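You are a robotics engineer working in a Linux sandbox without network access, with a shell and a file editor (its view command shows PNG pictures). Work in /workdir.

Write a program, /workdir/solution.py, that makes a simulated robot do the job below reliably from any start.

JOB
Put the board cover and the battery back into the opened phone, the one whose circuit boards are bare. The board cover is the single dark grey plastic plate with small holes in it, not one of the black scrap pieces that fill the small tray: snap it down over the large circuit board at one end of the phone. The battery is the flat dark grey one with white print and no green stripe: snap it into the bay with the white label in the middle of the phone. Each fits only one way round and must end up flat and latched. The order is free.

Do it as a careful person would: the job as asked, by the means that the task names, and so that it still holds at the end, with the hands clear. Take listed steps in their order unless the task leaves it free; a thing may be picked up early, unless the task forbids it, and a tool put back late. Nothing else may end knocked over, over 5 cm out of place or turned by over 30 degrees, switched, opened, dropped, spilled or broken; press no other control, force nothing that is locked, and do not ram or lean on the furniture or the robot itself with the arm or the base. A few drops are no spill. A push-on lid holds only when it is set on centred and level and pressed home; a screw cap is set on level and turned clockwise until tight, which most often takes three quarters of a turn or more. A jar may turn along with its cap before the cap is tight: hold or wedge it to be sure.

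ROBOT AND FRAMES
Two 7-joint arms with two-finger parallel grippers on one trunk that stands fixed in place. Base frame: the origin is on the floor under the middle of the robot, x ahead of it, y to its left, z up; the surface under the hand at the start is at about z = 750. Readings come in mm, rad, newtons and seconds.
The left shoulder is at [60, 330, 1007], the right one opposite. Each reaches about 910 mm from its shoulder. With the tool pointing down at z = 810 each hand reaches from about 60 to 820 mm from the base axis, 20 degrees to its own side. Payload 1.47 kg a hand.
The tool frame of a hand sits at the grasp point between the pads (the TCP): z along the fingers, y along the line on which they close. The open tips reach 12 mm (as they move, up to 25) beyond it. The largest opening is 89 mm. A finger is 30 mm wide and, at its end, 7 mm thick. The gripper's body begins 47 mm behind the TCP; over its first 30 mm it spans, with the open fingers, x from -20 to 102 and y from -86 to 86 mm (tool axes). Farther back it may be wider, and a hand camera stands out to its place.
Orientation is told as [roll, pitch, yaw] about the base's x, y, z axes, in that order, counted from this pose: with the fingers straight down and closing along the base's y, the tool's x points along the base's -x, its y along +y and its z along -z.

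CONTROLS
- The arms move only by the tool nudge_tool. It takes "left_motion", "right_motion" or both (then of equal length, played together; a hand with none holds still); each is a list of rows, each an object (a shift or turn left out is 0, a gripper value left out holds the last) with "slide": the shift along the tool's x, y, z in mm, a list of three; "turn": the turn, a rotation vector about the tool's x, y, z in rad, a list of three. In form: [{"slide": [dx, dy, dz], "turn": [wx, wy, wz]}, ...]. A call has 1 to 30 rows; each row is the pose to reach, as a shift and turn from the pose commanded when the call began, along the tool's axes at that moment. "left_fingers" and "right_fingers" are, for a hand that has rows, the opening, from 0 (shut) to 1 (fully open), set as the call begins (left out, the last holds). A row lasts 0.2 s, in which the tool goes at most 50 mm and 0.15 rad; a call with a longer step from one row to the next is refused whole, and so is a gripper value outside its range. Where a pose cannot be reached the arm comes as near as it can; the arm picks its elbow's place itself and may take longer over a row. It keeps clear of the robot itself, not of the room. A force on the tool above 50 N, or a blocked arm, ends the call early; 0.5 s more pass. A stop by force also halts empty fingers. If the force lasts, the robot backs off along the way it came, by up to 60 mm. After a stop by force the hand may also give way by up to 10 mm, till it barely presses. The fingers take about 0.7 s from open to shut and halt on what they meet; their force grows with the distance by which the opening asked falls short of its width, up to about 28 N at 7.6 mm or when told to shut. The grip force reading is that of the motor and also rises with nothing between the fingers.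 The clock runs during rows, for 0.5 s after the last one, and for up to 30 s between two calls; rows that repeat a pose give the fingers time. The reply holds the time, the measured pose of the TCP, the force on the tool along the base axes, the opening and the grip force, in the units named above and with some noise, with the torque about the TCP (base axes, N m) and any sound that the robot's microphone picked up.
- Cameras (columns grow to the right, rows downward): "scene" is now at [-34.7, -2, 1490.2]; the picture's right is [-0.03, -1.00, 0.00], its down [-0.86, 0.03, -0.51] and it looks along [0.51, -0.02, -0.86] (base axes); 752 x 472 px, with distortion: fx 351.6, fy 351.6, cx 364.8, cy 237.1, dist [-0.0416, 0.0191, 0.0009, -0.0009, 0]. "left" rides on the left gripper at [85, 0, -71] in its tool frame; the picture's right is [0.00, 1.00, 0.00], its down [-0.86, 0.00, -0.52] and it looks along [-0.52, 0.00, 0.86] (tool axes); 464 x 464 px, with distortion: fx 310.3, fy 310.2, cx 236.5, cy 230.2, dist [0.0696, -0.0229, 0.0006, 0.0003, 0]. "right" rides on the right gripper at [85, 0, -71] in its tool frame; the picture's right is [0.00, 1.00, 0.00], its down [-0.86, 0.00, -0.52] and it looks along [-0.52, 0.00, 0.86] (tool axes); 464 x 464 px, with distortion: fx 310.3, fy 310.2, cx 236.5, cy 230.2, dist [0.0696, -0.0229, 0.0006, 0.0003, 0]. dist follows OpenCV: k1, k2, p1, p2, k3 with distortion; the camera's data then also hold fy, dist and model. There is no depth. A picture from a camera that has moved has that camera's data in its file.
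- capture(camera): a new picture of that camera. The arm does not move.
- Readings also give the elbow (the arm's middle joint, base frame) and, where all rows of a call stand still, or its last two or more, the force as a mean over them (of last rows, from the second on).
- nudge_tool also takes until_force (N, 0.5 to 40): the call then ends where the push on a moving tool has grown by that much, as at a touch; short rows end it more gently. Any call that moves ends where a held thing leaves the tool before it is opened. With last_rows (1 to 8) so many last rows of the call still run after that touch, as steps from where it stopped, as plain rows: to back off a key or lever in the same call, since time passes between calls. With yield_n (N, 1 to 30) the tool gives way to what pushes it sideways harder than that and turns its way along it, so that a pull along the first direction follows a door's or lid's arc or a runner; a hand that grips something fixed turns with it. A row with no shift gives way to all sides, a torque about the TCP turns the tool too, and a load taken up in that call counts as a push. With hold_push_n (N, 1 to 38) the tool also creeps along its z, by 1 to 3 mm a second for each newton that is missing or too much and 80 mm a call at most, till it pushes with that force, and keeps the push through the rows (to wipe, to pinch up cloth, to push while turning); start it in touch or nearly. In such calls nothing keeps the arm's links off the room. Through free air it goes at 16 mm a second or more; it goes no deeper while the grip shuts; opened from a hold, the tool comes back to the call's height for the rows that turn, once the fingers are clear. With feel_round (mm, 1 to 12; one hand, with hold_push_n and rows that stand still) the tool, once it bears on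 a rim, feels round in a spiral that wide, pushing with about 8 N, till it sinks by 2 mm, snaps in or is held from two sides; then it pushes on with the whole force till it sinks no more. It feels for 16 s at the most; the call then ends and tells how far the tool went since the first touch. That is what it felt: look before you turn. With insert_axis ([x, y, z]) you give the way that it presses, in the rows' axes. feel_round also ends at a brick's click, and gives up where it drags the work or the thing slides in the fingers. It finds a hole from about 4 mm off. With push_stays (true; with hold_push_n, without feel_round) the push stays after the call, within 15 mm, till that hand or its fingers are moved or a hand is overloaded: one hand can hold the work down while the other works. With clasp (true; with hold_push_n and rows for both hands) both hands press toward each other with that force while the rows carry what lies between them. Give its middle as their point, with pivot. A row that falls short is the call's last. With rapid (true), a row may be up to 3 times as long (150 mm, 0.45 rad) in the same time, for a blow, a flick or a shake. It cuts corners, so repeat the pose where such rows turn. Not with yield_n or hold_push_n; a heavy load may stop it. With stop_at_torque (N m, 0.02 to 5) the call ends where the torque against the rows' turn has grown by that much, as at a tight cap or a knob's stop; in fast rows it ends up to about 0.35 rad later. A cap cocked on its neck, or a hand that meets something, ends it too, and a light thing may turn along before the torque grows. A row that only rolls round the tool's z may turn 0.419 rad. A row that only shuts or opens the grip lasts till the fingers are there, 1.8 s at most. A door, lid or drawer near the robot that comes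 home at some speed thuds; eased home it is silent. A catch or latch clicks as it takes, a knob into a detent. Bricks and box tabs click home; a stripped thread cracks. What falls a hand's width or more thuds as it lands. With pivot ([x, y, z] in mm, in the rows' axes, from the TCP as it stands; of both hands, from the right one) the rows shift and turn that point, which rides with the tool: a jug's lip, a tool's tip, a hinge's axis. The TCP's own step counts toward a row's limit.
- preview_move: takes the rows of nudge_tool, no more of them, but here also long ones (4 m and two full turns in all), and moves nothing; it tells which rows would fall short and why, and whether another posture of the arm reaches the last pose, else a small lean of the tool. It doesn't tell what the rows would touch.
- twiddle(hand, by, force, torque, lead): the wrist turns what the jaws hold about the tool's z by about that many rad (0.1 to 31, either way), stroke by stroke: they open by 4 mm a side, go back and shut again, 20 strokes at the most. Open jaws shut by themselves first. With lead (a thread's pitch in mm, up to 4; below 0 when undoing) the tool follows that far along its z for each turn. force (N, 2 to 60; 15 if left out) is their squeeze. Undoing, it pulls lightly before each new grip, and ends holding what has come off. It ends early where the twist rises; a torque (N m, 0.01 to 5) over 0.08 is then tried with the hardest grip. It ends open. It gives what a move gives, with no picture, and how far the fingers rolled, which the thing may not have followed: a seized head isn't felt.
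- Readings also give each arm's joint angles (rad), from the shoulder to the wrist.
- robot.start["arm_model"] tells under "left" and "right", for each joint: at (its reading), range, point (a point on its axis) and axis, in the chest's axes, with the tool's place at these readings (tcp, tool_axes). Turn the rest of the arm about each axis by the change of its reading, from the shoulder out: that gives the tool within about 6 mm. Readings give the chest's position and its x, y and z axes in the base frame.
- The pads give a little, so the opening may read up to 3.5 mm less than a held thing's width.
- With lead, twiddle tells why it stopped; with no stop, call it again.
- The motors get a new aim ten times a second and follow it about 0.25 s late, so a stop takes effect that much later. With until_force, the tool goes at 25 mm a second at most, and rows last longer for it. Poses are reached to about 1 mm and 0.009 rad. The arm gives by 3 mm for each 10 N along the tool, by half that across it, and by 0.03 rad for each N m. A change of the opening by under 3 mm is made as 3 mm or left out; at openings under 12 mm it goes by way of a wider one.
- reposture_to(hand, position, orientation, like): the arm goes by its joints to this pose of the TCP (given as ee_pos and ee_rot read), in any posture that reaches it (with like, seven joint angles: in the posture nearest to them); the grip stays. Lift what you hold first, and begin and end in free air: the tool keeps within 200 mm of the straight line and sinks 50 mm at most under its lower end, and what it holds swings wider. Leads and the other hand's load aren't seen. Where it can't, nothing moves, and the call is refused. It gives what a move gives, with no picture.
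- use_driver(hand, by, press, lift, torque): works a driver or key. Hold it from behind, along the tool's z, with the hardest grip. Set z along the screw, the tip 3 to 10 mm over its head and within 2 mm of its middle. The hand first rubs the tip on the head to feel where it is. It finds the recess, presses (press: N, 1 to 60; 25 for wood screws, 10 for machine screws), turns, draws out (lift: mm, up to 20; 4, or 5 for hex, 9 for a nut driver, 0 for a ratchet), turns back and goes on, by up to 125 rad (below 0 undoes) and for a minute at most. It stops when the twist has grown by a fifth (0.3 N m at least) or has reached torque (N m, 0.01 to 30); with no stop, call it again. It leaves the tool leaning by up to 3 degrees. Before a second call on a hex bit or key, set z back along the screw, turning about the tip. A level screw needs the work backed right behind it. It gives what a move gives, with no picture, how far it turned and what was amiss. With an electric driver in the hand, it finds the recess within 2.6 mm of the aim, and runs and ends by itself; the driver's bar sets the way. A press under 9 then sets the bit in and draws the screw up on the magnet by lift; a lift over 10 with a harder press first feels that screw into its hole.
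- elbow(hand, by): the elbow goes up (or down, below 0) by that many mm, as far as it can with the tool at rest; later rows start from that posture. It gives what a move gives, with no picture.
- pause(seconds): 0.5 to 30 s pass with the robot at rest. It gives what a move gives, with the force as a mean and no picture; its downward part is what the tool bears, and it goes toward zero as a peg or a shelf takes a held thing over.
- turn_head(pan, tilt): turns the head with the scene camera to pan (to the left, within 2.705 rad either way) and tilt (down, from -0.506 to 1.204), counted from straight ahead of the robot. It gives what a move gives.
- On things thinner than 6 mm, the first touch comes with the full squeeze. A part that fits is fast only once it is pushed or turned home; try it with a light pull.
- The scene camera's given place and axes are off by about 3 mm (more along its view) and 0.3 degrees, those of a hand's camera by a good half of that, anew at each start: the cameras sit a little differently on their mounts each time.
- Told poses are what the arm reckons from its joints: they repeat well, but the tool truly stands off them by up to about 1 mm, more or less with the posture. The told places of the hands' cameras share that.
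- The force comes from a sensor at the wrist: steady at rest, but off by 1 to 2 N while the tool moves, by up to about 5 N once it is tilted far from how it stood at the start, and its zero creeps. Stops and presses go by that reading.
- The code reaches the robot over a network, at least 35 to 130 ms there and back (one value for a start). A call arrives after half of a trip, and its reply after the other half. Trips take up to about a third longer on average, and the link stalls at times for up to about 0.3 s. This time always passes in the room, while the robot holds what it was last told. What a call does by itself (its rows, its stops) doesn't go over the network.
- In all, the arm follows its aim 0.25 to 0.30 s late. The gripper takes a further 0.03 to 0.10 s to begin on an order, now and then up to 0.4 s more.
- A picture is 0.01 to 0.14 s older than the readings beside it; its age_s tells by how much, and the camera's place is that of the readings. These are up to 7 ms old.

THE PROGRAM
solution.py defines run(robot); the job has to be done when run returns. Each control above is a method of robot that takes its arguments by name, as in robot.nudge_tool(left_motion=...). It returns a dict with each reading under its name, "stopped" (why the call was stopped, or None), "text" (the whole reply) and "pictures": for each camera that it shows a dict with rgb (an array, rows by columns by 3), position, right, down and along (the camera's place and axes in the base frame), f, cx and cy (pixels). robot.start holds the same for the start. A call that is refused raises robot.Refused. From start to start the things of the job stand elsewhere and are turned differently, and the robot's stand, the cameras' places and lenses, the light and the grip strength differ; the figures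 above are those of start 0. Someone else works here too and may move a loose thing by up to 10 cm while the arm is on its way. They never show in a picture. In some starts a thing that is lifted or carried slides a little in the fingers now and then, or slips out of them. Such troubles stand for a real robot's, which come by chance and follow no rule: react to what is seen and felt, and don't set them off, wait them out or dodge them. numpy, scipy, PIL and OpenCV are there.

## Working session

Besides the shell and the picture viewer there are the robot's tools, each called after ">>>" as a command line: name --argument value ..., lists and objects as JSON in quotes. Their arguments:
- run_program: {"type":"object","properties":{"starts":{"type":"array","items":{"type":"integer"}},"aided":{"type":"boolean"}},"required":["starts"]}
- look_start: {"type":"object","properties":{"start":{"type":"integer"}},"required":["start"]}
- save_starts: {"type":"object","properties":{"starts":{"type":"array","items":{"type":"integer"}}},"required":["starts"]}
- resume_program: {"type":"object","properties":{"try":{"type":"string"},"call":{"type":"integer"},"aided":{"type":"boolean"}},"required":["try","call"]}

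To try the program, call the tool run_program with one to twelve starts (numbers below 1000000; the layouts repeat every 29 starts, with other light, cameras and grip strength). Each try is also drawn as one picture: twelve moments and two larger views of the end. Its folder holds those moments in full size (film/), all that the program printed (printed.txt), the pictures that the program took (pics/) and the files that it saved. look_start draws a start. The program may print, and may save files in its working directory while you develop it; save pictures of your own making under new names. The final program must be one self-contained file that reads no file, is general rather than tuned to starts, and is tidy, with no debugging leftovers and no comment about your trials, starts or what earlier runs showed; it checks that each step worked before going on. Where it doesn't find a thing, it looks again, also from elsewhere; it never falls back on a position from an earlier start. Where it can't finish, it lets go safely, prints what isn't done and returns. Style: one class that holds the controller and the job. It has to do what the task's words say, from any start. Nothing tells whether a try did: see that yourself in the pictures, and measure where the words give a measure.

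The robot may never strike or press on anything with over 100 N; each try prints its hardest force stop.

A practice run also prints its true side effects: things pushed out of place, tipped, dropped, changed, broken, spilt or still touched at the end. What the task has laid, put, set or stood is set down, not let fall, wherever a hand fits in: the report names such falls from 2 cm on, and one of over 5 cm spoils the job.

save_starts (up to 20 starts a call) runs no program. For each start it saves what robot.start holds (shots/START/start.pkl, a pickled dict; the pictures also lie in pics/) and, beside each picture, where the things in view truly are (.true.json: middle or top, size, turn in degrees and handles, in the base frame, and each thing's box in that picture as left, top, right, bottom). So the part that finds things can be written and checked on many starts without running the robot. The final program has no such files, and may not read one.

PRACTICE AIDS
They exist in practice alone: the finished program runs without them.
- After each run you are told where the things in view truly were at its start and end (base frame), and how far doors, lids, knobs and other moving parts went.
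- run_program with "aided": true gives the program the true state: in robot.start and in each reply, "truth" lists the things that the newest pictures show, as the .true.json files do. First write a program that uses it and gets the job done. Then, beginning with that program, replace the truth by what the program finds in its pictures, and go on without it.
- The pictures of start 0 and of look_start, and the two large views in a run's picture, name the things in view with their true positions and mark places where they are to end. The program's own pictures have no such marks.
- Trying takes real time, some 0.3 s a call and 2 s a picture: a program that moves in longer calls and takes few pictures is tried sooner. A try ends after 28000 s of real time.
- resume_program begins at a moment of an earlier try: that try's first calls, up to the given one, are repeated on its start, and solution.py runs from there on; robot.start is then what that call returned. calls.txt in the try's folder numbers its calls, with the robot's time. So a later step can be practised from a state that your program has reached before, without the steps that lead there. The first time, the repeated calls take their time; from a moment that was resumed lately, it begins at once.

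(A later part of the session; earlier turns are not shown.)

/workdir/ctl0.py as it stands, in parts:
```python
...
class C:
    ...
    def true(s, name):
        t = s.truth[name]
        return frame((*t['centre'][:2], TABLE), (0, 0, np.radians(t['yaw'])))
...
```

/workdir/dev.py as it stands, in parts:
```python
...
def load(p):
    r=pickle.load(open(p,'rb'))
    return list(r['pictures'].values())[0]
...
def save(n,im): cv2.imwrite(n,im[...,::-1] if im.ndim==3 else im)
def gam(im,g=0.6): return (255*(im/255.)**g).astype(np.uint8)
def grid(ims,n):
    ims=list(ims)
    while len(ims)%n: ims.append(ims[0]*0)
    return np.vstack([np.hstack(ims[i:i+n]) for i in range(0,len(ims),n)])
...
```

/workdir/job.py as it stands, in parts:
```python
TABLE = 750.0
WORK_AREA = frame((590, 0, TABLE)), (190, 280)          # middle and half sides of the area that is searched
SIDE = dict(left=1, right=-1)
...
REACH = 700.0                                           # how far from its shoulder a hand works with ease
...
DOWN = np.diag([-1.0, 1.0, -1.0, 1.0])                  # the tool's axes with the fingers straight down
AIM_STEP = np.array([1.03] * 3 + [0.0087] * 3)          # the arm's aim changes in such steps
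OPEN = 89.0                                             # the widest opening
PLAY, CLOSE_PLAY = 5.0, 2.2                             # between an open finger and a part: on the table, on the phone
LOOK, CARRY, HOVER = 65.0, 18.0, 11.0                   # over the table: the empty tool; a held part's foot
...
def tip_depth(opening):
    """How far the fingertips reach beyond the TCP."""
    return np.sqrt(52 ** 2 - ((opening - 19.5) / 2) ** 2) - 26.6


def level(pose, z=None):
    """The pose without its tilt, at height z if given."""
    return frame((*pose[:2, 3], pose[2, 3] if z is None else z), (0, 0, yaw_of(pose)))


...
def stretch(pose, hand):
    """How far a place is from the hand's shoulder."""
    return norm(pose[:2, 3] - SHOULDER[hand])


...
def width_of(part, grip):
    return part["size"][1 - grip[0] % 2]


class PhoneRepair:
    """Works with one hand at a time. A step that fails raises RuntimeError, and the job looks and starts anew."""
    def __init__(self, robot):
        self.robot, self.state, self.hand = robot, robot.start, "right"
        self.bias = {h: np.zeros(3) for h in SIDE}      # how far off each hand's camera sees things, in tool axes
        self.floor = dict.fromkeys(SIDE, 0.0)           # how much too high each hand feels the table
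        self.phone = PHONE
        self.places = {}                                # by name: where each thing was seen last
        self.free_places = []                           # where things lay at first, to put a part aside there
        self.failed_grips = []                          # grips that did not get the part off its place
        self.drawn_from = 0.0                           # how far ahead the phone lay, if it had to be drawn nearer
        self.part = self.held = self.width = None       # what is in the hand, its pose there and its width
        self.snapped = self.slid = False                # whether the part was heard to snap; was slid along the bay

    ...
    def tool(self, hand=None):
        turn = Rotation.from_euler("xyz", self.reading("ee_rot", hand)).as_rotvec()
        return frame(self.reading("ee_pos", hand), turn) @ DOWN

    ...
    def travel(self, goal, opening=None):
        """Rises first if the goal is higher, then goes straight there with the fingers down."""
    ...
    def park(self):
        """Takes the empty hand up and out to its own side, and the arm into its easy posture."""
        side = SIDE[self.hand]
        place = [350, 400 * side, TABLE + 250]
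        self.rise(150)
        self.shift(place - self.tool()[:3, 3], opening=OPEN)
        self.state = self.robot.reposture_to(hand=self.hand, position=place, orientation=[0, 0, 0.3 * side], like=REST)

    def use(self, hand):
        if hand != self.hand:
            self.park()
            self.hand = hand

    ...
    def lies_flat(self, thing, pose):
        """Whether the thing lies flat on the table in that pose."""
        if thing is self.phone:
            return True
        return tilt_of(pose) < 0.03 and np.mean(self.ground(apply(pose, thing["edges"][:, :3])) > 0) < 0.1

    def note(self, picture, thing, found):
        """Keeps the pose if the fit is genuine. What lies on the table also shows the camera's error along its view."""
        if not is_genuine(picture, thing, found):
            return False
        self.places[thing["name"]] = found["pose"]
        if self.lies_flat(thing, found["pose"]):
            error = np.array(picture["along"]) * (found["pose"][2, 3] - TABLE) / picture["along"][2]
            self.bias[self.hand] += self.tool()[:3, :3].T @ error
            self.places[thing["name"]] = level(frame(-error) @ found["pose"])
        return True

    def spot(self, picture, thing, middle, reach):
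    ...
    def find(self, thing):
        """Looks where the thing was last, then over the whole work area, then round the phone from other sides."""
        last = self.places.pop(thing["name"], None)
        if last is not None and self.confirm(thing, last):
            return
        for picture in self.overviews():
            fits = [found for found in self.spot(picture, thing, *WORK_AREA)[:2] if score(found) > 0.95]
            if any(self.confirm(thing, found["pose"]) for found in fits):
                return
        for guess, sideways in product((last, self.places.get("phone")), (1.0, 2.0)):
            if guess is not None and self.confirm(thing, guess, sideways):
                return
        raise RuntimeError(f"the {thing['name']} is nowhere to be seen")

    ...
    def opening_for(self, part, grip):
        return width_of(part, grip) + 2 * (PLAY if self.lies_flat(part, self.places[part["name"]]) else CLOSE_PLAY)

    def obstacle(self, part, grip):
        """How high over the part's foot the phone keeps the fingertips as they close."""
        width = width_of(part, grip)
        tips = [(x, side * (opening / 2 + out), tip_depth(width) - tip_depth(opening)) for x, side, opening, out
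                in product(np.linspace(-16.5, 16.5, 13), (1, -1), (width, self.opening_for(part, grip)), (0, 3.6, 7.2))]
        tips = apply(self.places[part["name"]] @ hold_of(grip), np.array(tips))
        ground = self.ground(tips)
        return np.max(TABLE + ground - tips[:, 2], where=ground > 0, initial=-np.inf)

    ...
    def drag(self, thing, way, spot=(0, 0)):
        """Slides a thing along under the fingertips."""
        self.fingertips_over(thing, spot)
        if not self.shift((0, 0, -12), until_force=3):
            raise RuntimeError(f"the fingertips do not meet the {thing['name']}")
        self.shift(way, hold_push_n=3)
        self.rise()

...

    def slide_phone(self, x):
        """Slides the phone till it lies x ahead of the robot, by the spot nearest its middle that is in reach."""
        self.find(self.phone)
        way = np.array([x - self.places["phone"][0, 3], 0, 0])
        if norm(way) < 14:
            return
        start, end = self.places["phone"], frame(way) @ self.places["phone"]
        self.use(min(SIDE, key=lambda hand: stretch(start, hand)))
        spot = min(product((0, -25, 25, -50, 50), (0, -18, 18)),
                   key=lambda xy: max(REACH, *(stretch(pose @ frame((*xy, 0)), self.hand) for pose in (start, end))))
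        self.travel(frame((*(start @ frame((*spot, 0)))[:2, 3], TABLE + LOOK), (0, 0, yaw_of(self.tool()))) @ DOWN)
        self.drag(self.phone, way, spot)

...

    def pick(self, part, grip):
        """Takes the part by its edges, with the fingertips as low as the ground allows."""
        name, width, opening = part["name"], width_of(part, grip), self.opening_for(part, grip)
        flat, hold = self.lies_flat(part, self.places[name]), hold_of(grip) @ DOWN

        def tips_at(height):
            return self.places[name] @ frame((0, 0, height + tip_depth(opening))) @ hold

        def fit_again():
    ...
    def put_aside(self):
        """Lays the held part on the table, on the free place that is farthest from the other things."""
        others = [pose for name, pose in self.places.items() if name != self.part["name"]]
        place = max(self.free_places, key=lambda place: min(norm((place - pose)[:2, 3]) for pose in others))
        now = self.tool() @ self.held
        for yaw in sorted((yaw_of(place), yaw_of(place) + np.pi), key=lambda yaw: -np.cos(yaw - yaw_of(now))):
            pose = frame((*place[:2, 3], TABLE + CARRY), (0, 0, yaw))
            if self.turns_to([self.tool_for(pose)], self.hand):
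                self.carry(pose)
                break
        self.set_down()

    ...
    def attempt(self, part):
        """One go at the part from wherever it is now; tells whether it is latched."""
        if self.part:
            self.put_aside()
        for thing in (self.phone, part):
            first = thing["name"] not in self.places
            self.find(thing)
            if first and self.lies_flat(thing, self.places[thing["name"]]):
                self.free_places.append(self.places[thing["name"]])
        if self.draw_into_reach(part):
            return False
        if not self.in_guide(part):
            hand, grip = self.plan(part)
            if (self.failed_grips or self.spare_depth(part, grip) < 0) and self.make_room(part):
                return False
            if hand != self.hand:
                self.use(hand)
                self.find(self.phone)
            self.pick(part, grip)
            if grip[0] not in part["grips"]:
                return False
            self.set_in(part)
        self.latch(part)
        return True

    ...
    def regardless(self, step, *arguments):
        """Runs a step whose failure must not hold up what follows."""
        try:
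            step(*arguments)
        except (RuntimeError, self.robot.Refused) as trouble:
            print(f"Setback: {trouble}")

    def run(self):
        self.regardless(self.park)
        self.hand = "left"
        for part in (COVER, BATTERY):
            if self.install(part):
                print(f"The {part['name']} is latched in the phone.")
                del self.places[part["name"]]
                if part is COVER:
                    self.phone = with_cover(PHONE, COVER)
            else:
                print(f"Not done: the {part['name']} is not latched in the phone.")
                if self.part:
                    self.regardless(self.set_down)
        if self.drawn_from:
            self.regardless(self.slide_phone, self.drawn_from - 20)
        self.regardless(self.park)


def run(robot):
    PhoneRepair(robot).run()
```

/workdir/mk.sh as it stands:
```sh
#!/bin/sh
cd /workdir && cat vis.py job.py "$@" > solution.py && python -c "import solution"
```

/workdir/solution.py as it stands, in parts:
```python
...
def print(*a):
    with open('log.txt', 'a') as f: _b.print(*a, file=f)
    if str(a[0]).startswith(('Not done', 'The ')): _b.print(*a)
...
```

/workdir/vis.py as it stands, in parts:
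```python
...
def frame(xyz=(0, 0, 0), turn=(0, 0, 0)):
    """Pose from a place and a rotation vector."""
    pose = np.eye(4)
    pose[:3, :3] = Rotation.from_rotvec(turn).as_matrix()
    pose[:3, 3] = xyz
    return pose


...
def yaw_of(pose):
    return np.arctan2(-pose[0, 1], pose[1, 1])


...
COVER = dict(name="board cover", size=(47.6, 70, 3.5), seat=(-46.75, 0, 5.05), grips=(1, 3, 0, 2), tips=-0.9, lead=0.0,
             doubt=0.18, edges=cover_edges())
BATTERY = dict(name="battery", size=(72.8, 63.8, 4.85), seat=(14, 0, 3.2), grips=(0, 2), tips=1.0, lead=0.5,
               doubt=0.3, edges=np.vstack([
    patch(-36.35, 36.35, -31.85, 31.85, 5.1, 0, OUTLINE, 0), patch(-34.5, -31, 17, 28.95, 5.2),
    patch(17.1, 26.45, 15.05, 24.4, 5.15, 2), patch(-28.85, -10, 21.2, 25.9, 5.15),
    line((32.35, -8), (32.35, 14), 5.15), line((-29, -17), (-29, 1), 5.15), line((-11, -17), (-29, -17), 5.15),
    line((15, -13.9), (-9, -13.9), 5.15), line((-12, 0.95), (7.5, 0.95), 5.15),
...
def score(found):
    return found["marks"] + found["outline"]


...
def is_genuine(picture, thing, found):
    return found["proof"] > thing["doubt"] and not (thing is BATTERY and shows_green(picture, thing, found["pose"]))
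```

>>> run_program --starts '[209]'

```text
start 209: the program ran to its end; ended at 70 s after 57 calls; force stops 0; side effects: none; picture: runs/031_start209/film.png
truly, at the start (base frame, mm): opened phone middle [656.0, 54.0, 753.0], turned 0.0 degrees; curved tweezers middle [721.0, -180.0, 758.0], turned 138.0 degrees; curved tweezers leg middle [731.0, -179.0, 756.0], turned to -0.0 degrees (shut 0.0, open 6.0); metal spudger middle [731.0, -130.0, 754.0], turned -158.0 degrees; blue double brush middle [738.0, -103.0, 759.0], turned -63.0 degrees; old phone battery middle [590.0, -50.0, 753.0], turned 90.0 degrees; charger switch middle [725.0, -349.0, 770.0], slid to 0.0 (shut 0.0, open 14.0); battery charger middle [764.0, -384.0, 758.0], turned -90.0 degrees; precision screwdriver middle [794.0, -43.0, 757.0], turned -144.0 degrees; green toothbrush middle [873.0, -254.0, 758.0], turned -13.0 degrees; black board cover middle [590.0, 150.0, 752.0], turned 90.0 degrees; small speckled brush middle [886.0, -211.0, 753.0], turned 2.0 degrees; flat wooden brush middle [861.0, -116.0, 754.0], turned -7.0 degrees; long maroon brush middle [881.0, -226.0, 755.0], turned 0.0 degrees; red screwdriver middle [906.0, -195.0, 757.0], turned 8.0 degrees; broad tweezers leg middle [887.0, -182.0, 756.0], turned to -0.0 degrees (shut 0.0, open 4.0)
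truly, at the end (base frame, mm): opened phone middle [646.0, 52.0, 753.0], turned 0.0 degrees; new phone battery middle [600.0, -500.0, 753.0], turned -78.0 degrees; steel parts dish middle [610.0, -620.0, 771.0], turned -90.0 degrees; black board cover middle [590.0, 150.0, 752.0], turned 90.0 degrees; charger switch middle [725.0, -349.0, 770.0], slid to 0.0 (shut 0.0, open 14.0)
truly, parts that move: curved tweezers leg turns from 0 (shut) to 6 (open) degrees: -0 at the start, -0 to -0 on the way, -0 at the end; charger switch slides from 0 (shut) to 14 (open) mm: 0 at the start, 0 to 0 on the way, 0 at the end; broad tweezers leg turns from 0 (shut) to 4 (open) degrees: -0 at the start, -0 to -0 on the way, -0 at the end; long volume key slides from 0 (shut) to 1 (open) mm: -0 at the start, -0 to -0 on the way, -0 at the end; screwdriver swivel turns from 0 (shut) to 360 (open) degrees: 0 at the start, 0 to 0 on the way, 0 at the end; phone power key slides from 0 (shut) to 1 (open) mm: -0 at the start, -0 to -0 on the way, -0 at the end; straight tweezers leg turns from 0 (shut) to 8 (open) degrees: -0 at the start, -0 to -0 on the way, -0 at the end
The phone is at [653.21933135  52.91123038 750.        ] -0.006726487285826892
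The phone is at [581.57196983  51.78860697 750.        ] 0.00030305470770926714
The phone is at [643.40219771  51.25466479 750.        ] 0.00485760696544016
```

```bash
cd /workdir && sed -n 1,42p runs/027_start26/log.txt | cut -c1-140; ls runs/027_start26/film; grep -n -A14 "slide_phone" runs/027_start26/log.txt | tail -42 | cut -c1-130
```

```text
[0] park
    mv r [349.7, -399.8, 999.7] [0.0, 0.0, 0.0] Fz 0.0 w 88.7  
[3] find phone
    mv l [520.0, 0.4, 1019.8] [0.001, 0.002, -0.002] Fz -0.2 w 88.7  
    picture [434.8, 0.2, 1091.5]
[5] confirm phone
    mv l [641.0, 21.0, 815.6] [0.0, 0.002, -0.002] Fz 0.2 w 88.7  
    picture [555.5, 21.1, 887.0]
      fit phone [640.55, 20.93, 750.66] [0.12, 0.25, -10.6] proof 0.77 o 1.00 m 0.97 True
[10] slide_phone 735
[10] find phone
[10] confirm phone
    mv l [640.7, 21.3, 814.0] [0.0, 0.002, 0.0] Fz 0.1 w 88.7  
    picture [555.8, 21.1, 885.2]
      fit phone [641.06, 20.79, 750.13] [0.1, 0.23, -10.59] proof 0.76 o 1.00 m 0.96 True
    mv l [591.6, 30.2, 815.3] [0.0, 0.002, -0.002] Fz 0.0 w 88.7  
    mv l [591.7, 30.2, 815.3] [0.0, 0.002, -0.002] Fz 0.1 w 0.0  
    mv l [592.1, 30.3, 785.4] [0.001, 0.002, -0.002] Fz 0.2 w 0.0  
    mv l [592.6, 30.2, 779.5] [0.0, 0.002, -0.002] Fz 0.7 w 0.0 touch 3 
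    mv l [686.1, 29.9, 779.4] [0.0, 0.003, 0.0] Fz 3.2 w 0.0  
    mv l [686.3, 30.3, 814.4] [0.0, 0.002, 0.0] Fz 0.1 w 0.0  
[27] find phone
[27] confirm phone
    mv l [640.6, 20.5, 814.7] [0.0, 0.0, 0.0] Fz 0.0 w 88.7  
    picture [556.1, 20.5, 885.5]
      fit phone [718.93, 20.46, 749.75] [0.13, 0.22, -11.14] proof 0.76 o 0.92 m 0.95 True
The phone is at [718.78008985  20.46308964 750.        ] -0.19435723325156187
[29] park
    mv l [640.6, 20.8, 899.6] [-0.002, 0.0, 0.0] Fz 0.0 w 88.7  
    mv l [349.4, 399.5, 1000.6] [-0.002, 0.0, 0.0] Fz -0.2 w 88.7  
[36] park
    mv r [350.0, -399.7, 1000.0] [-0.004, -0.002, -0.298] Fz 0.1 w 88.7  
[38] find phone
    mv l [349.9, 400.0, 1020.0] [-0.002, -0.004, 0.297] Fz 0.1 w 88.7  
    mv l [521.2, 0.5, 1018.6] [-0.003, 0.002, 0.005] Fz 0.0 w 88.7  
    picture [436.0, 0.1, 1090.3]
[43] confirm phone
    mv l [694.1, 32.8, 815.6] [-0.003, 0.004, 0.005] Fz 0.2 w 88.7  
    picture [609.0, 32.7, 887.2]
      fit phone [718.72, 20.99, 750.44] [0.17, 0.22, -11.08] proof 0.76 o 0.94 m 0.97 True
[48] find board cover
    mv l [693.4, 32.9, 915.7] [-0.004, 0.002, 0.007] Fz 0.2 w 88.7  
00_0s.png
01_18s.png
02_37s.png
03_49s.png
04_69s.png
05_88s.png
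06_109s.png
07_132s.png
08_162s.png
09_183s.png
10_216s.png
11_250s.png
15-      fit phone [641.06, 20.79, 750.13] [0.1, 0.23, -10.59] proof 0.76 o 1.00 m 0.96 True
16-    mv l [591.6, 30.2, 815.3] [0.0, 0.002, -0.002] Fz 0.0 w 88.7  
17-    mv l [591.7, 30.2, 815.3] [0.0, 0.002, -0.002] Fz 0.1 w 0.0  
18-    mv l [592.1, 30.3, 785.4] [0.001, 0.002, -0.002] Fz 0.2 w 0.0  
19-    mv l [592.6, 30.2, 779.5] [0.0, 0.002, -0.002] Fz 0.7 w 0.0 touch 3 
20-    mv l [686.1, 29.9, 779.4] [0.0, 0.003, 0.0] Fz 3.2 w 0.0  
21-    mv l [686.3, 30.3, 814.4] [0.0, 0.002, 0.0] Fz 0.1 w 0.0  
22-[27] find phone
23-[27] confirm phone
24-    mv l [640.6, 20.5, 814.7] [0.0, 0.0, 0.0] Fz 0.0 w 88.7  
--
151:[146] slide_phone 663.4202533605556
152-[146] find phone
153-[146] confirm phone
154-    mv l [693.2, 32.5, 815.5] [-0.002, 0.005, -0.002] Fz 0.2 w 88.7  
155-    picture [608.8, 31.9, 886.9]
156-      fit phone [720.15, 19.57, 750.24] [0.05, 0.31, -11.25] proof 0.75 o 0.85 m 0.92 True
157-    mv l [671.2, 28.7, 814.6] [-0.002, 0.005, -0.002] Fz 0.1 w 88.7  
158-    mv l [671.3, 28.7, 814.6] [-0.002, 0.005, -0.002] Fz 0.0 w 0.0  
159-    mv l [671.3, 29.4, 785.4] [-0.002, 0.005, -0.002] Fz -0.1 w 0.0  
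160-    mv l [672.1, 28.7, 782.7] [-0.002, 0.003, -0.002] Fz 0.5 w 0.0 touch 3 
161-    mv l [615.1, 29.2, 782.4] [-0.002, 0.003, -0.002] Fz 2.8 w 0.0  
162-    mv l [613.9, 29.0, 814.4] [-0.002, 0.003, -0.002] Fz 0.2 w 0.0  
163-[163] find phone
164-[163] confirm phone
165-    mv l [694.3, 32.2, 814.8] [0.002, 0.003, 0.0] Fz 0.2 w 88.7  
--
235:[224] slide_phone 701.5460090641566
236-[224] find phone
237-[224] confirm phone
238-    mv l [693.4, 16.1, 814.7] [0.0, 0.002, 2.955] Fz -0.1 w 88.7  
239-    mv l [680.2, 18.5, 815.5] [0.0, 0.002, 2.953] Fz -0.2 w 88.7  
240-    picture [763.0, 2.3, 886.7]
241-      fit phone [680.06, 18.6, 750.41] [0.21, 0.17, -10.7] proof 0.43 o 0.93 m 0.67 True
242-    mv l [655.7, 23.8, 814.5] [-0.001, 0.002, 2.953] Fz -0.2 w 88.7  
243-    mv l [655.2, 22.9, 814.5] [-0.002, 0.002, 2.955] Fz 0.0 w 0.0  
244-    mv l [655.1, 23.5, 785.9] [-0.002, 0.002, 2.955] Fz -0.2 w 0.0  
245-    mv l [655.3, 23.5, 782.0] [-0.002, 0.002, 2.955] Fz 0.4 w 0.0 touch 3 
246-    mv l [676.8, 23.5, 781.9] [0.0, 0.002, 2.955] Fz 2.8 w 0.0  
247-    mv l [676.3, 23.3, 813.9] [0.0, 0.003, 2.953] Fz -0.2 w 0.0  
248-[241] park
249-    mv l [677.1, 23.1, 900.0] [0.0, 0.002, 2.955] Fz -0.1 w 0.0  
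```

```bash
cd /workdir && ls runs/029_start299/pics | grep png | tr '\n' ' '; cat > /tmp/x.py <<'EOF'
from dev import *
ims = []
for p in sorted(glob.glob('runs/029_start299/pics/*.png')):
    n = int(os.path.basename(p)[:3])
    if 0 < n < 70:
        im = gam(cv2.imread(p)[..., ::-1].copy(), 0.8)
        cv2.putText(im, str(n), (5, 20), 0, 0.7, (255, 0, 0), 2); ims.append(cv2.resize(im, (400, 400)))
save('v/a.png', grid(ims, 4))
EOF
python < /tmp/x.py; sed -n 15,45p runs/029_start299/calls.txt | tr '\n' ';'
```

```text
000_left.png 000_right.png 000_scene.png 008_left.png 012_left.png 018_left.png 023_left.png 029_left.png 039_left.png 043_left.png 049_left.png 056_left.png 067_left.png 072_left.png 080_left.png 090_left.png 095_left.png 098_left.png 101_left.png 110_left.png 116_left.png 122_left.png 126_left.png 136_left.png 143_left.png 154_left.png 158_left.png 164_left.png 171_left.png 179_left.png 184_left.png 193_left.png 202_left.png 207_left.png 209_left.png 212_left.png 220_left.png 15 16.5 s nudge_tool;16 16.5 s capture;17 17.9 s preview_move;18 18.0 s preview_move;19 20.4 s nudge_tool;20 20.4 s capture;21 21.0 s preview_move;22 21.1 s preview_move;23 26.7 s nudge_tool;24 31.5 s nudge_tool;25 31.6 s capture;26 32.7 s nudge_tool;27 33.7 s nudge_tool;28 35.6 s nudge_tool;29 36.6 s nudge_tool;30 36.6 s preview_move;31 36.7 s preview_move;32 38.3 s nudge_tool;33 38.4 s capture;34 39.6 s preview_move;35 39.6 s preview_move;36 41.4 s nudge_tool;37 41.4 s capture;38 42.1 s preview_move;39 42.1 s preview_move;40 45.5 s nudge_tool;41 50.3 s nudge_tool;42 50.4 s capture;43 51.5 s nudge_tool;44 54.0 s nudge_tool;45 55.0 s nudge_tool;
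```

View /workdir/v/a.png

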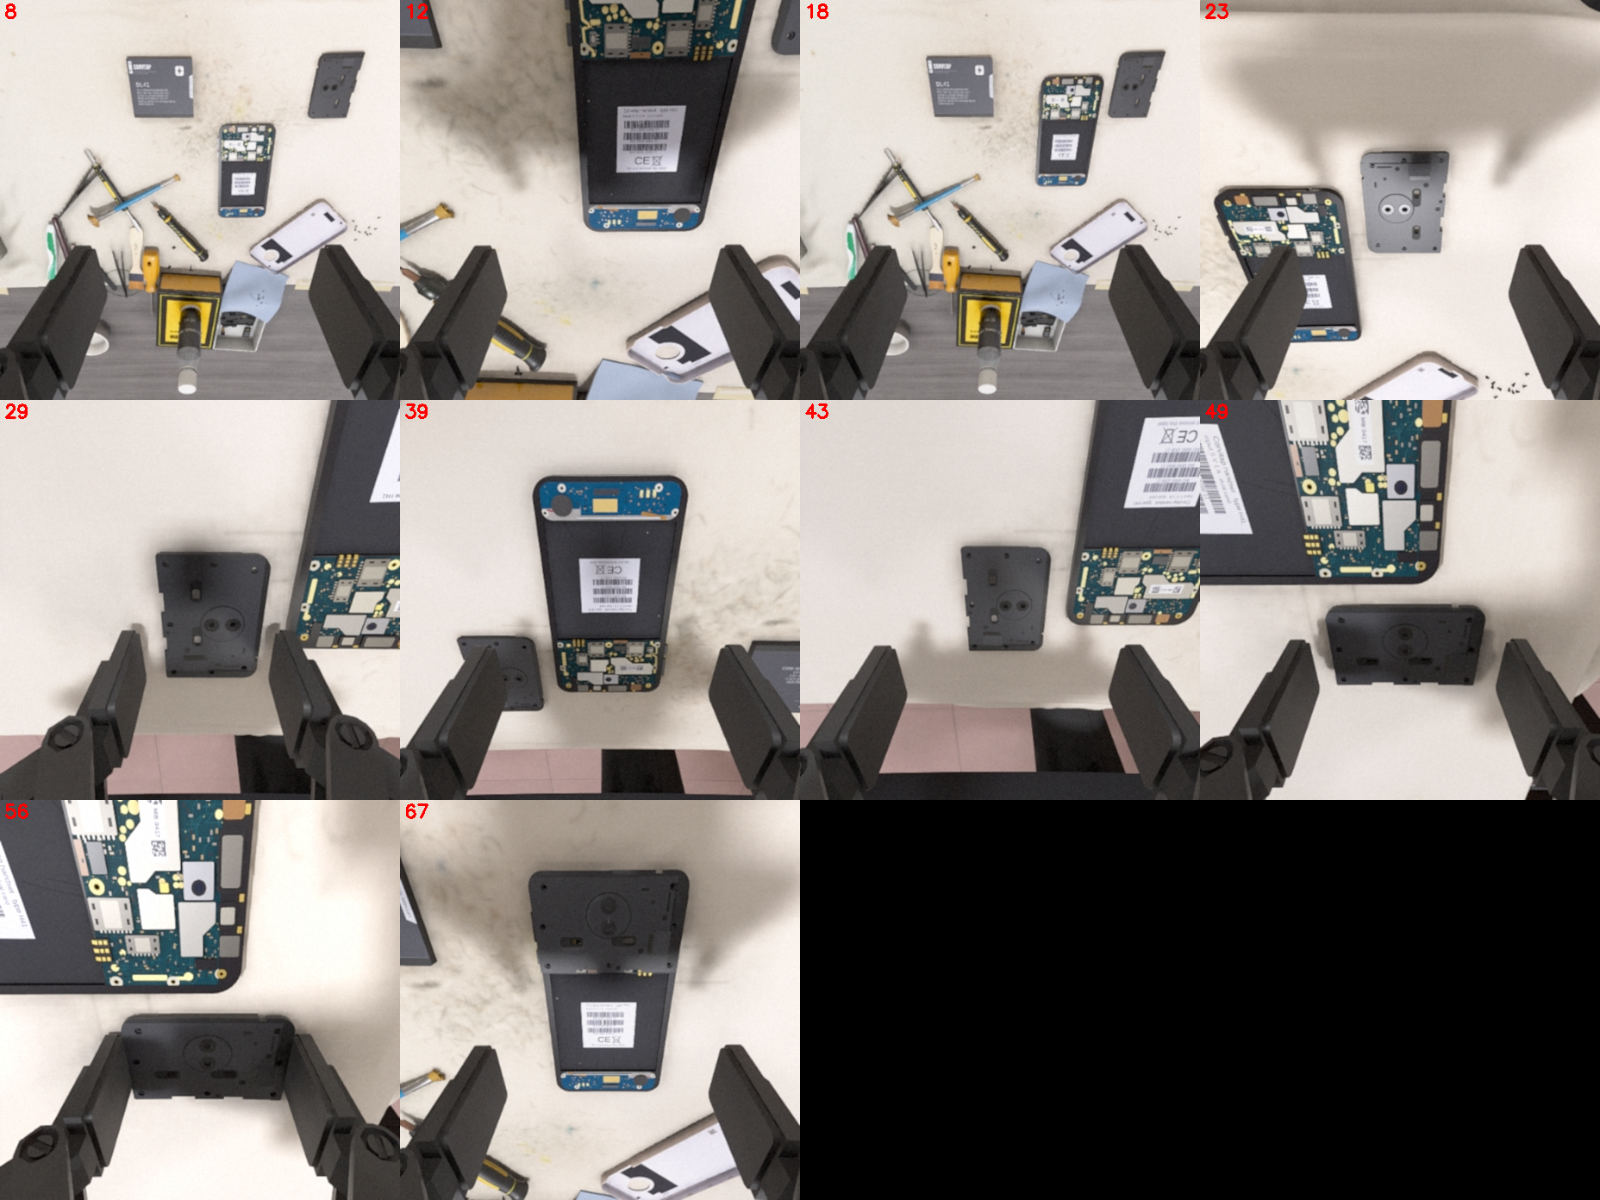

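```bash
cd /workdir && cp job.py job_v4.py && cat > /tmp/x.py <<'EOF'
s = open('job.py').read()
def rep(a, b):
    global s
    assert s.count(a) == 1, (s.count(a), a)
    s = s.replace(a, b)
rep('''        self.drawn_from = 0.0                           # how far ahead the phone lay, if it had to be drawn nearer
''', '''        self.first_seen = {}                            # by name: where each thing lay before a hand came near
        self.leave_at = None                            # where to leave the phone, if it had to be drawn nearer
''')
rep('''            fits = [found for found in self.spot(picture, thing, *WORK_AREA)[:2] if score(found) > 0.95]
''', '''            fits = [found for found in self.spot(picture, thing, *WORK_AREA)[:2] if score(found) > 0.95]
            if fits and is_genuine(picture, thing, fits[0]):
                self.first_seen.setdefault(thing["name"], fits[0]["pose"])
''')
a = s.index('    def slide_phone(self, x):'); b = s.index('    def pick(self, part, grip):')
s = s[:a] + '''    def slide_phone(self, goal):
        """Slides the phone to a place on the table, by the spot nearest its middle that is in reach."""
        for _ in range(4):
            self.find(self.phone)
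            start = self.places["phone"]
            way = np.r_[goal - start[:2, 3], 0]
            if norm(way) < 6:
                return
            self.use(min(SIDE, key=lambda hand: stretch(start, hand)))
            spots = {xy: start @ frame((*xy, LOOK)) for xy in product((0, -25, 25, -50, 50), (0, -18, 18))}
            spot = min(spots, key=lambda xy: max(REACH, stretch(spots[xy], self.hand),
                                                 stretch(frame(way) @ spots[xy], self.hand)))
            self.travel(frame(spots[spot][:3, 3], (0, 0, yaw_of(self.tool()))) @ DOWN)
            self.drag(self.phone, 1.1 * way, spot)
            self.places["phone"] = frame(way) @ start
        raise RuntimeError("the phone does not slide to its place")

    def beyond_reach(self, part, phone):
        """How much too far the part's seat is, with the phone in that pose, for the hand that best serves both."""
        lying, seat = self.places[part["name"]], phone @ frame(part["seat"])
        hand = min(SIDE, key=lambda hand: stretch(seat, hand) + 9 * max(stretch(lying, hand) - REACH - 15, 0))
        return max(stretch(seat, hand) - REACH, 0)

    def draw_into_reach(self, part):
        """Slides the phone halfway back to where it lay at first, and nearer yet if the part's seat calls for it."""
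        phone = self.places["phone"]
        if self.leave_at is None:
            self.leave_at = 0.55 * self.first_seen.get("phone", phone)[:2, 3] + 0.45 * phone[:2, 3]
        halfway = frame((*self.leave_at, TABLE), (0, 0, yaw_of(phone)))
        self.slide_phone(self.leave_at - (1.2 * self.beyond_reach(part, halfway), 0))

''' + s[b:]
rep('''        if self.draw_into_reach(part):
            return False
''', '''        if self.beyond_reach(part, self.places["phone"]) > 12:
            self.draw_into_reach(part)
''')
rep('''        if self.drawn_from:
            self.regardless(self.slide_phone, self.drawn_from - 20)
''', '''        if self.leave_at is not None:
            self.regardless(self.slide_phone, self.leave_at)
''')
rep('''        width = width_of(part, grip)
        tips = [(x, side * (opening / 2 + out), tip_depth(width) - tip_depth(opening)) for x, side, opening, out
                in product(np.linspace(-16.5, 16.5, 13), (1, -1), (width, self.opening_for(part, grip)), (0, 3.6, 7.2))]
''', '''        width, wide = width_of(part, grip), self.opening_for(part, grip)
        outs = np.linspace(0, FINGER + (wide - width) / 2 - CLOSE_PLAY, 3)
        tips = [(x, side * (opening / 2 + out), tip_depth(width) - tip_depth(opening))
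                for x, side, opening, out in product(np.linspace(-16.5, 16.5, 13), (1, -1), (width, wide), outs)]
''')
rep('''OPEN = 89.0                                             # the widest opening
''', '''OPEN, FINGER = 89.0, 7.2                                # the widest opening; the thickness of a fingertip
''')
open('job.py', 'w').write(s)
EOF
python < /tmp/x.py; grep -n -A22 "def attempt" job.py; awk 'length > 120 {print FILENAME": "FNR": "length}' vis.py job.py; cat > /tmp/x.py <<'EOF'
import json, glob, numpy as np
import importlib, subprocess
subprocess.run(['./mk.sh'])
from solution import *
for s in range(29):
    d = {}
    for f in glob.glob(f'shots/{s}/pics/*.true.json'):
        t = json.load(open(f))
        for th in (t if isinstance(t, list) else t.get('things', [])):
            d[th['name']] = th
    if s == 0: print(d.get('opened phone'))
    try:
        P = lambda n: frame(d[n]['middle'], (0, 0, np.radians(d[n].get('turn', d[n].get('turn_deg', 0)))))
        me = PhoneRepair.__new__(PhoneRepair); me.places = {'phone': P('opened phone'), 'board cover': P('black board cover'), 'battery': P('old phone battery')}
        print(s, np.round(P('opened phone')[:2, 3]), round(np.degrees(yaw_of(P('opened phone')))), [round(me.beyond_reach(p, me.places['phone'])) for p in (COVER, BATTERY)])
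    except KeyError as e: print(s, 'missing', e)
EOF
python < /tmp/x.py
```

```text
544:    def attempt(self, part):
545-        """One go at the part from wherever it is now; tells whether it is latched."""
546-        if self.part:
547-            self.put_aside()
548-        for thing in (self.phone, part):
549-            first = thing["name"] not in self.places
550-            self.find(thing)
551-            if first and self.lies_flat(thing, self.places[thing["name"]]):
552-                self.free_places.append(self.places[thing["name"]])
553-        if self.beyond_reach(part, self.places["phone"]) > 12:
554-            self.draw_into_reach(part)
555-        if not self.in_guide(part):
556-            hand, grip = self.plan(part)
557-            if (self.failed_grips or self.spare_depth(part, grip) < 0) and self.make_room(part):
558-                return False
559-            if hand != self.hand:
560-                self.use(hand)
561-                self.find(self.phone)
562-            self.pick(part, grip)
563-            if grip[0] not in part["grips"]:
564-                return False
565-            self.set_in(part)
566-        self.latch(part)
{'name': 'opened phone', 'centre': [595.0, 83.0, 753.0], 'size': [142.0, 72.0, 6.0], 'yaw': 116.0, 'tilt': 0, 'foot_top_z': [750.0, 756.0], 'box': [7, 185, 134, 271]}
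0 missing 'middle'
1 missing 'middle'
2 missing 'middle'
3 missing 'middle'
4 missing 'middle'
5 missing 'middle'
6 missing 'middle'
7 missing 'middle'
8 missing 'middle'
9 missing 'middle'
10 missing 'middle'
11 missing 'middle'
12 missing 'middle'
13 missing 'middle'
14 missing 'middle'
15 missing 'middle'
16 missing 'middle'
17 missing 'middle'
18 missing 'middle'
19 missing 'middle'
20 missing 'middle'
21 missing 'middle'
22 missing 'middle'
23 missing 'middle'
24 missing 'middle'
25 missing 'middle'
26 missing 'middle'
27 missing 'middle'
28 missing 'middle'
```

```bash
cd /workdir && cat > /tmp/x.py <<'EOF'
s = open('job.py').read()
def rep(a, b):
    global s
    assert s.count(a) == 1, (s.count(a), a)
    s = s.replace(a, b)
rep('''        self.free_places = []                           # where things lay at first, to put a part aside there
''', '''        self.first_places = {}                          # by name: where each thing lay on the table at first
''')
rep('''        self.first_seen = {}                            # by name: where each thing lay before a hand came near
''', '')
rep('''                self.first_seen.setdefault(''', '''                self.first_places.setdefault(''')
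rep('''            if fits and is_genuine(picture, thing, fits[0]):
''', '''            if thing is self.phone and fits and is_genuine(picture, thing, fits[0]):
''')
rep('''            self.places[thing["name"]] = level(frame(-error) @ found["pose"])
''', '''            self.places[thing["name"]] = level(frame(-error) @ found["pose"])
            self.first_places.setdefault(thing["name"], self.places[thing["name"]])
''')
rep('''self.first_seen.get("phone", phone)[:2, 3]''', '''self.first_places["phone"][:2, 3]''')
rep('''"""Lays the held part on the table, on the free place that is farthest from the other things."""''',
    '''"""Lays the held part on the table where a thing lay at first, as far as can be from the other things."""''')
rep('''max(self.free_places, key=''', '''max(self.first_places.values(), key=''')
rep('''        for thing in (self.phone, part):
            first = thing["name"] not in self.places
            self.find(thing)
            if first and self.lies_flat(thing, self.places[thing["name"]]):
                self.free_places.append(self.places[thing["name"]])
        if self.beyond_reach(part, self.places["phone"]) > 12:
            self.draw_into_reach(part)
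''', '''        self.find(self.phone)
        self.find(part)
        if self.beyond_reach(part, self.places["phone"]) > 12:
            self.draw_into_reach(part)
            self.find(part)
''')
open('job.py', 'w').write(s)
EOF
python < /tmp/x.py; awk 'length > 120 {print FILENAME": "FNR": "length}' vis.py job.py; ./mk.sh; cat > /tmp/x.py <<'EOF'
import json, glob, numpy as np
from solution import *
for s in range(29):
    d = {}
    for f in glob.glob(f'shots/{s}/pics/*.true.json'):
        t = json.load(open(f))
        for th in (t if isinstance(t, list) else t.get('things', [])):
            d[th['name']] = th
    try:
        P = lambda n: frame(d[n]['centre'], (0, 0, np.radians(d[n]['yaw'])))
        me = PhoneRepair.__new__(PhoneRepair); me.places = {'phone': P('opened phone'), 'board cover': P('black board cover'), 'battery': P('old phone battery')}
        print(s, np.round(P('opened phone')[:2, 3]), round(np.degrees(yaw_of(P('opened phone')))), d['black board cover']['centre'][:2], [round(me.beyond_reach(p, me.places['phone'])) for p in (COVER, BATTERY)])
    except KeyError as e: print(s, 'missing', e)
EOF
python < /tmp/x.py
```

```text
0 [595.  83.] 116 [490.0, 100.0] [0, 0]
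1 [670. -10.] -78 [540.0, 50.0] [0, 0]
2 [625.   9.] -86 [540.0, 100.0] [0, 0]
3 [651.  53.] 94 [540.0, 100.0] [0, 0]
4 [507. -65.] -177 [490.0, 50.0] [0, 0]
5 [664.  36.] 90 [540.0, 100.0] [0, 0]
6 [656.  54.] 0 [590.0, 150.0] [0, 0]
7 [568. 115.] -92 [490.0, 150.0] [0, 0]
8 [659.  33.] 177 [590.0, 100.0] [12, 0]
9 [602.  55.] 1 [490.0, 150.0] [0, 0]
10 [589.  -6.] 172 [540.0, 100.0] [0, 0]
11 [562.  65.] -14 [490.0, 150.0] [0, 0]
12 [662.  -8.] -133 [540.0, 50.0] [3, 0]
13 [656.  44.] 140 [540.0, 100.0] [6, 0]
14 [662.  14.] 12 [540.0, 100.0] [0, 0]
15 [654.  41.] 10 [540.0, 100.0] [0, 0]
16 [609. -17.] 160 [490.0, 50.0] [0, 0]
17 [631. -35.] 90 [540.0, 50.0] [0, 0]
18 missing 'black board cover'
19 [659. -15.] 31 [540.0, 50.0] [0, 0]
20 [531. -42.] 29 [490.0, 50.0] [0, 0]
21 [587.  12.] -169 [540.0, 100.0] [0, 0]
22 [557.  13.] -171 [540.0, 100.0] [0, 0]
23 [591. -38.] 7 [490.0, 50.0] [0, 0]
24 [606.  82.] -180 [490.0, 150.0] [0, 0]
25 [534. -14.] 3 [490.0, 100.0] [0, 0]
26 [643.  20.] -11 [540.0, 100.0] [0, 0]
27 [596.  42.] -94 [490.0, 100.0] [0, 0]
28 [618. -17.] 91 [540.0, 50.0] [0, 0]
```

```bash
cd /workdir && sed -i 's/self.places\["phone"\]) > 12:/self.places["phone"]) > 15:/' job.py && cat > far.py <<'EOF'


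# ---- practice only: push the phone far out first ----
def run(robot):
    s = PhoneRepair(robot)
    s.park(); s.hand = 'left'
    s.find(s.phone)
    first = s.first_places['phone']
    here = s.places['phone'][:2, 3]
    if norm(here - first[:2, 3]) < 10:
        way = np.array([735, 5]) - here
        s.regardless(s.slide_phone, here + way * min(1, 95 / norm(way)))
    s.find(s.phone); print('The phone was at', first[:2, 3], 'is at', s.places['phone'][:3, 3], yaw_of(s.places['phone']))
    s.park()
    t = PhoneRepair(robot); t.state = s.state; t.first_places['phone'] = first
    t.run()
    print('The phone was to be left at', t.leave_at)
EOF
./mk.sh log.py far.py
```

```text
(no output)
```

>>> run_program --starts '[6,8,13,14]'

```text
start 6: the program ran to its end; ended at 219 s after 168 calls; force stops 0; side effects: none; picture: runs/032_start6/film.png
truly, at the start (base frame, mm): opened phone middle [656.0, 54.0, 753.0], turned 0.0 degrees; curved tweezers middle [721.0, -180.0, 758.0], turned 138.0 degrees; curved tweezers leg middle [731.0, -179.0, 756.0], turned to -0.0 degrees (shut 0.0, open 6.0); charger switch middle [725.0, -349.0, 770.0], slid to 0.0 (shut 0.0, open 14.0); metal spudger middle [731.0, -130.0, 754.0], turned -158.0 degrees; blue double brush middle [738.0, -103.0, 759.0], turned -63.0 degrees; old phone battery middle [590.0, -50.0, 753.0], turned 90.0 degrees; battery charger middle [764.0, -384.0, 758.0], turned -90.0 degrees; black board cover middle [590.0, 150.0, 752.0], turned 90.0 degrees; green toothbrush middle [873.0, -254.0, 758.0], turned -13.0 degrees; new phone battery middle [600.0, -500.0, 753.0], turned -78.0 degrees; small speckled brush middle [886.0, -211.0, 753.0], turned 2.0 degrees; long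 maroon brush middle [881.0, -226.0, 755.0], turned 0.0 degrees; red screwdriver middle [906.0, -195.0, 757.0], turned 8.0 degrees; precision screwdriver middle [794.0, -43.0, 757.0], turned -144.0 degrees; broad tweezers leg middle [887.0, -182.0, 756.0], turned to -0.0 degrees (shut 0.0, open 4.0)
truly, at the end (base frame, mm): opened phone middle [684.0, 38.0, 753.0], turned -2.0 degrees; new phone battery middle [600.0, -500.0, 753.0], turned -78.0 degrees; steel parts dish middle [610.0, -620.0, 771.0], turned -90.0 degrees; charger switch middle [725.0, -349.0, 770.0], slid to 0.0 (shut 0.0, open 14.0)
truly, parts that move: curved tweezers leg turns from 0 (shut) to 6 (open) degrees: -0 at the start, -0 to -0 on the way, -0 at the end; charger switch slides from 0 (shut) to 14 (open) mm: 0 at the start, 0 to 0 on the way, 0 at the end; broad tweezers leg turns from 0 (shut) to 4 (open) degrees: -0 at the start, -0 to -0 on the way, -0 at the end; screwdriver swivel turns from 0 (shut) to 360 (open) degrees: 0 at the start, 0 to 0 on the way, 0 at the end; long volume key slides from 0 (shut) to 1 (open) mm: -0 at the start, -0 to -0 on the way, -0 at the end; phone power key slides from 0 (shut) to 1 (open) mm: -0 at the start, -0 to -0 on the way, -0 at the end; straight tweezers leg turns from 0 (shut) to 8 (open) degrees: -0 at the start, -0 to -0 on the way, -0 at the end
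The phone was at [654.95665461  51.79025869] is at [721.91131637  19.69359533 750.        ] -0.0022183638481921846
The board cover is latched in the phone.
The battery is latched in the phone.
The phone was to be left at [685.29442451  37.90717509]

start 8: the program ran to its end; ended at 260 s after 207 calls; force stops 0; side effects: none; picture: runs/032_start8/film.png
truly, at the start (base frame, mm): opened phone middle [659.0, 33.0, 753.0], turned 177.0 degrees; black board cover middle [590.0, 100.0, 752.0], turned 90.0 degrees; old phone battery middle [590.0, -100.0, 753.0], turned 90.0 degrees; metal spudger middle [731.0, -180.0, 754.0], turned -158.0 degrees; curved tweezers middle [721.0, -230.0, 758.0], turned 138.0 degrees; curved tweezers leg middle [730.0, -229.0, 756.0], turned to -0.0 degrees (shut 0.0, open 6.0); blue double brush middle [738.0, -153.0, 759.0], turned -63.0 degrees
truly, at the end (base frame, mm): opened phone middle [692.0, 20.0, 753.0], turned 175.0 degrees; new phone battery middle [600.0, -550.0, 753.0], turned -78.0 degrees; charger switch middle [725.0, -399.0, 770.0], slid to 0.0 (shut 0.0, open 14.0); steel parts dish middle [610.0, -670.0, 771.0], turned -90.0 degrees
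truly, parts that move: curved tweezers leg turns from 0 (shut) to 6 (open) degrees: -0 at the start, -0 to -0 on the way, -0 at the end; screwdriver swivel turns from 0 (shut) to 360 (open) degrees: 0 at the start, 0 to 0 on the way, 0 at the end; phone power key slides from 0 (shut) to 1 (open) mm: -0 at the start, -0 to -0 on the way, -0 at the end; long volume key slides from 0 (shut) to 1 (open) mm: -0 at the start, -0 to -0 on the way, -0 at the end; straight tweezers leg turns from 0 (shut) to 8 (open) degrees: -0 at the start, -0 to -0 on the way, -0 at the end; broad tweezers leg turns from 0 (shut) to 4 (open) degrees: -0 at the start, -0 to -0 on the way, -0 at the end; charger switch slides from 0 (shut) to 14 (open) mm: 0 at the start, 0 to 0 on the way, 0 at the end
The phone was at [660.49036071  34.20399439] is at [732.14580404   4.25846867 750.        ] 3.0613247916858577
The board cover is latched in the phone.
The battery is latched in the phone.
The phone was to be left at [692.59851253  20.66815757]

start 13: the program ran to its end; ended at 297 s after 238 calls; force stops 0; side effects: none; picture: runs/032_start13/film.png
truly, at the start (base frame, mm): opened phone middle [656.0, 44.0, 753.0], turned 140.0 degrees; old phone battery middle [540.0, -100.0, 753.0], turned 90.0 degrees; black board cover middle [540.0, 100.0, 752.0], turned 90.0 degrees; metal spudger middle [681.0, -180.0, 754.0], turned -158.0 degrees; blue double brush middle [688.0, -153.0, 759.0], turned -63.0 degrees; curved tweezers middle [671.0, -230.0, 758.0], turned 138.0 degrees; curved tweezers leg middle [680.0, -229.0, 756.0], turned to -0.0 degrees (shut 0.0, open 6.0); precision screwdriver middle [744.0, -93.0, 757.0], turned -144.0 degrees; charger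 switch middle [675.0, -399.0, 770.0], slid to 0.0 (shut 0.0, open 14.0); white back cover middle [768.0, 96.0, 754.0], turned 136.0 degrees
truly, at the end (base frame, mm): opened phone middle [684.0, 26.0, 753.0], turned 143.0 degrees; new phone battery middle [550.0, -550.0, 753.0], turned -78.0 degrees; charger switch middle [675.0, -399.0, 770.0], slid to 0.0 (shut 0.0, open 14.0); steel parts dish middle [560.0, -670.0, 771.0], turned -90.0 degrees; battery charger middle [714.0, -434.0, 758.0], turned -90.0 degrees; curved tweezers middle [671.0, -230.0, 758.0], turned 138.0 degrees; curved tweezers leg middle [680.0, -229.0, 756.0], turned to -0.0 degrees (shut 0.0, open 6.0)
truly, parts that move: curved tweezers leg turns from 0 (shut) to 6 (open) degrees: -0 at the start, -0 to -0 on the way, -0 at the end; charger switch slides from 0 (shut) to 14 (open) mm: 0 at the start, 0 to 0 on the way, 0 at the end; screwdriver swivel turns from 0 (shut) to 360 (open) degrees: 0 at the start, 0 to 0 on the way, 0 at the end; phone power key slides from 0 (shut) to 1 (open) mm: -0 at the start, -0 to -0 on the way, -0 at the end; long volume key slides from 0 (shut) to 1 (open) mm: -0 at the start, -0 to -0 on the way, -0 at the end; straight tweezers leg turns from 0 (shut) to 8 (open) degrees: -0 at the start, -0 to -0 on the way, -0 at the end; broad tweezers leg turns from 0 (shut) to 4 (open) degrees: -0 at the start, -0 to -0 on the way, -0 at the end
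The phone was at [655.59879679  44.72499472] is at [728.14754129   7.34906873 750.        ] 2.4513051590537467
The board cover is latched in the phone.
The battery is latched in the phone.
The phone was to be left at [688.45556216  27.98800306]

start 14: the program ran to its end; ended at 344 s after 258 calls; force stops 0; side effects: none; picture: runs/032_start14/film.png
truly, at the start (base frame, mm): opened phone middle [662.0, 14.0, 753.0], turned 12.0 degrees; black board cover middle [540.0, 100.0, 752.0], turned 90.0 degrees; white back cover middle [768.0, 96.0, 754.0], turned 136.0 degrees; speaker module middle [800.0, 330.0, 752.0], turned -90.0 degrees; old phone battery middle [540.0, -100.0, 753.0], turned 90.0 degrees; blue wiping cloth middle [876.0, 34.0, 770.0], its own corners [[853.0, 100.0, 751.0], [816.0, 3.0, 751.0], [905.0, -33.0, 782.0], [939.0, 63.0, 782.0]], 94% lying open; metal spudger middle [681.0, -180.0, 754.0], turned -158.0 degrees; curved tweezers middle [671.0, -230.0, 758.0], turned 138.0 degrees; curved tweezers leg middle [680.0, -229.0, 756.0], turned to -0.0 degrees (shut 0.0, open 6.0); blue double brush middle [688.0, -153.0, 759.0], turned -63.0 degrees; screwdriver swivel middle [800.0, -52.0, 758.0], turned to 0.0 degrees (shut 0.0, open 360.0); black desk bin middle [833.0, 502.0, 810.0], turned -90.0 degrees; precision screwdriver middle [744.0, -93.0, 757.0], turned -144.0 degrees; bottle cap middle [889.0, -75.0, 901.0], turned -90.0 degrees; alcohol bottle middle [889.0, -75.0, 850.0], turned -90.0 degrees; black plastic pin middle [833.0, -75.0, 751.0], turned -4.0 degrees
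truly, at the end (base frame, mm): opened phone middle [689.0, 8.0, 753.0], turned 10.0 degrees; new phone battery middle [550.0, -550.0, 753.0], turned -78.0 degrees; charger switch middle [675.0, -399.0, 770.0], slid to 0.0 (shut 0.0, open 14.0); steel parts dish middle [560.0, -670.0, 771.0], turned -90.0 degrees; battery charger middle [714.0, -434.0, 758.0], turned -90.0 degrees; curved tweezers middle [671.0, -230.0, 758.0], turned 138.0 degrees; curved tweezers leg middle [680.0, -229.0, 756.0], turned to -0.0 degrees (shut 0.0, open 6.0)
truly, parts that move: curved tweezers leg turns from 0 (shut) to 6 (open) degrees: -0 at the start, -0 to -0 on the way, -0 at the end; screwdriver swivel turns from 0 (shut) to 360 (open) degrees: 0 at the start, 0 to 0 on the way, 0 at the end; phone power key slides from 0 (shut) to 1 (open) mm: -0 at the start, -0 to -0 on the way, -0 at the end; long volume key slides from 0 (shut) to 1 (open) mm: -0 at the start, -0 to -0 on the way, -0 at the end; straight tweezers leg turns from 0 (shut) to 8 (open) degrees: -0 at the start, -0 to -0 on the way, -0 at the end; broad tweezers leg turns from 0 (shut) to 4 (open) degrees: -0 at the start, -0 to -0 on the way, -0 at the end; charger switch slides from 0 (shut) to 14 (open) mm: 0 at the start, 0 to 0 on the way, 0 at the end
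The phone was at [662.34375587  12.52843744] is at [731.91738454   3.35626436 750.        ] 0.18249971520703412
The board cover is latched in the phone.
The battery is latched in the phone.
The phone was to be left at [692.85079123   8.7178436 ]
```

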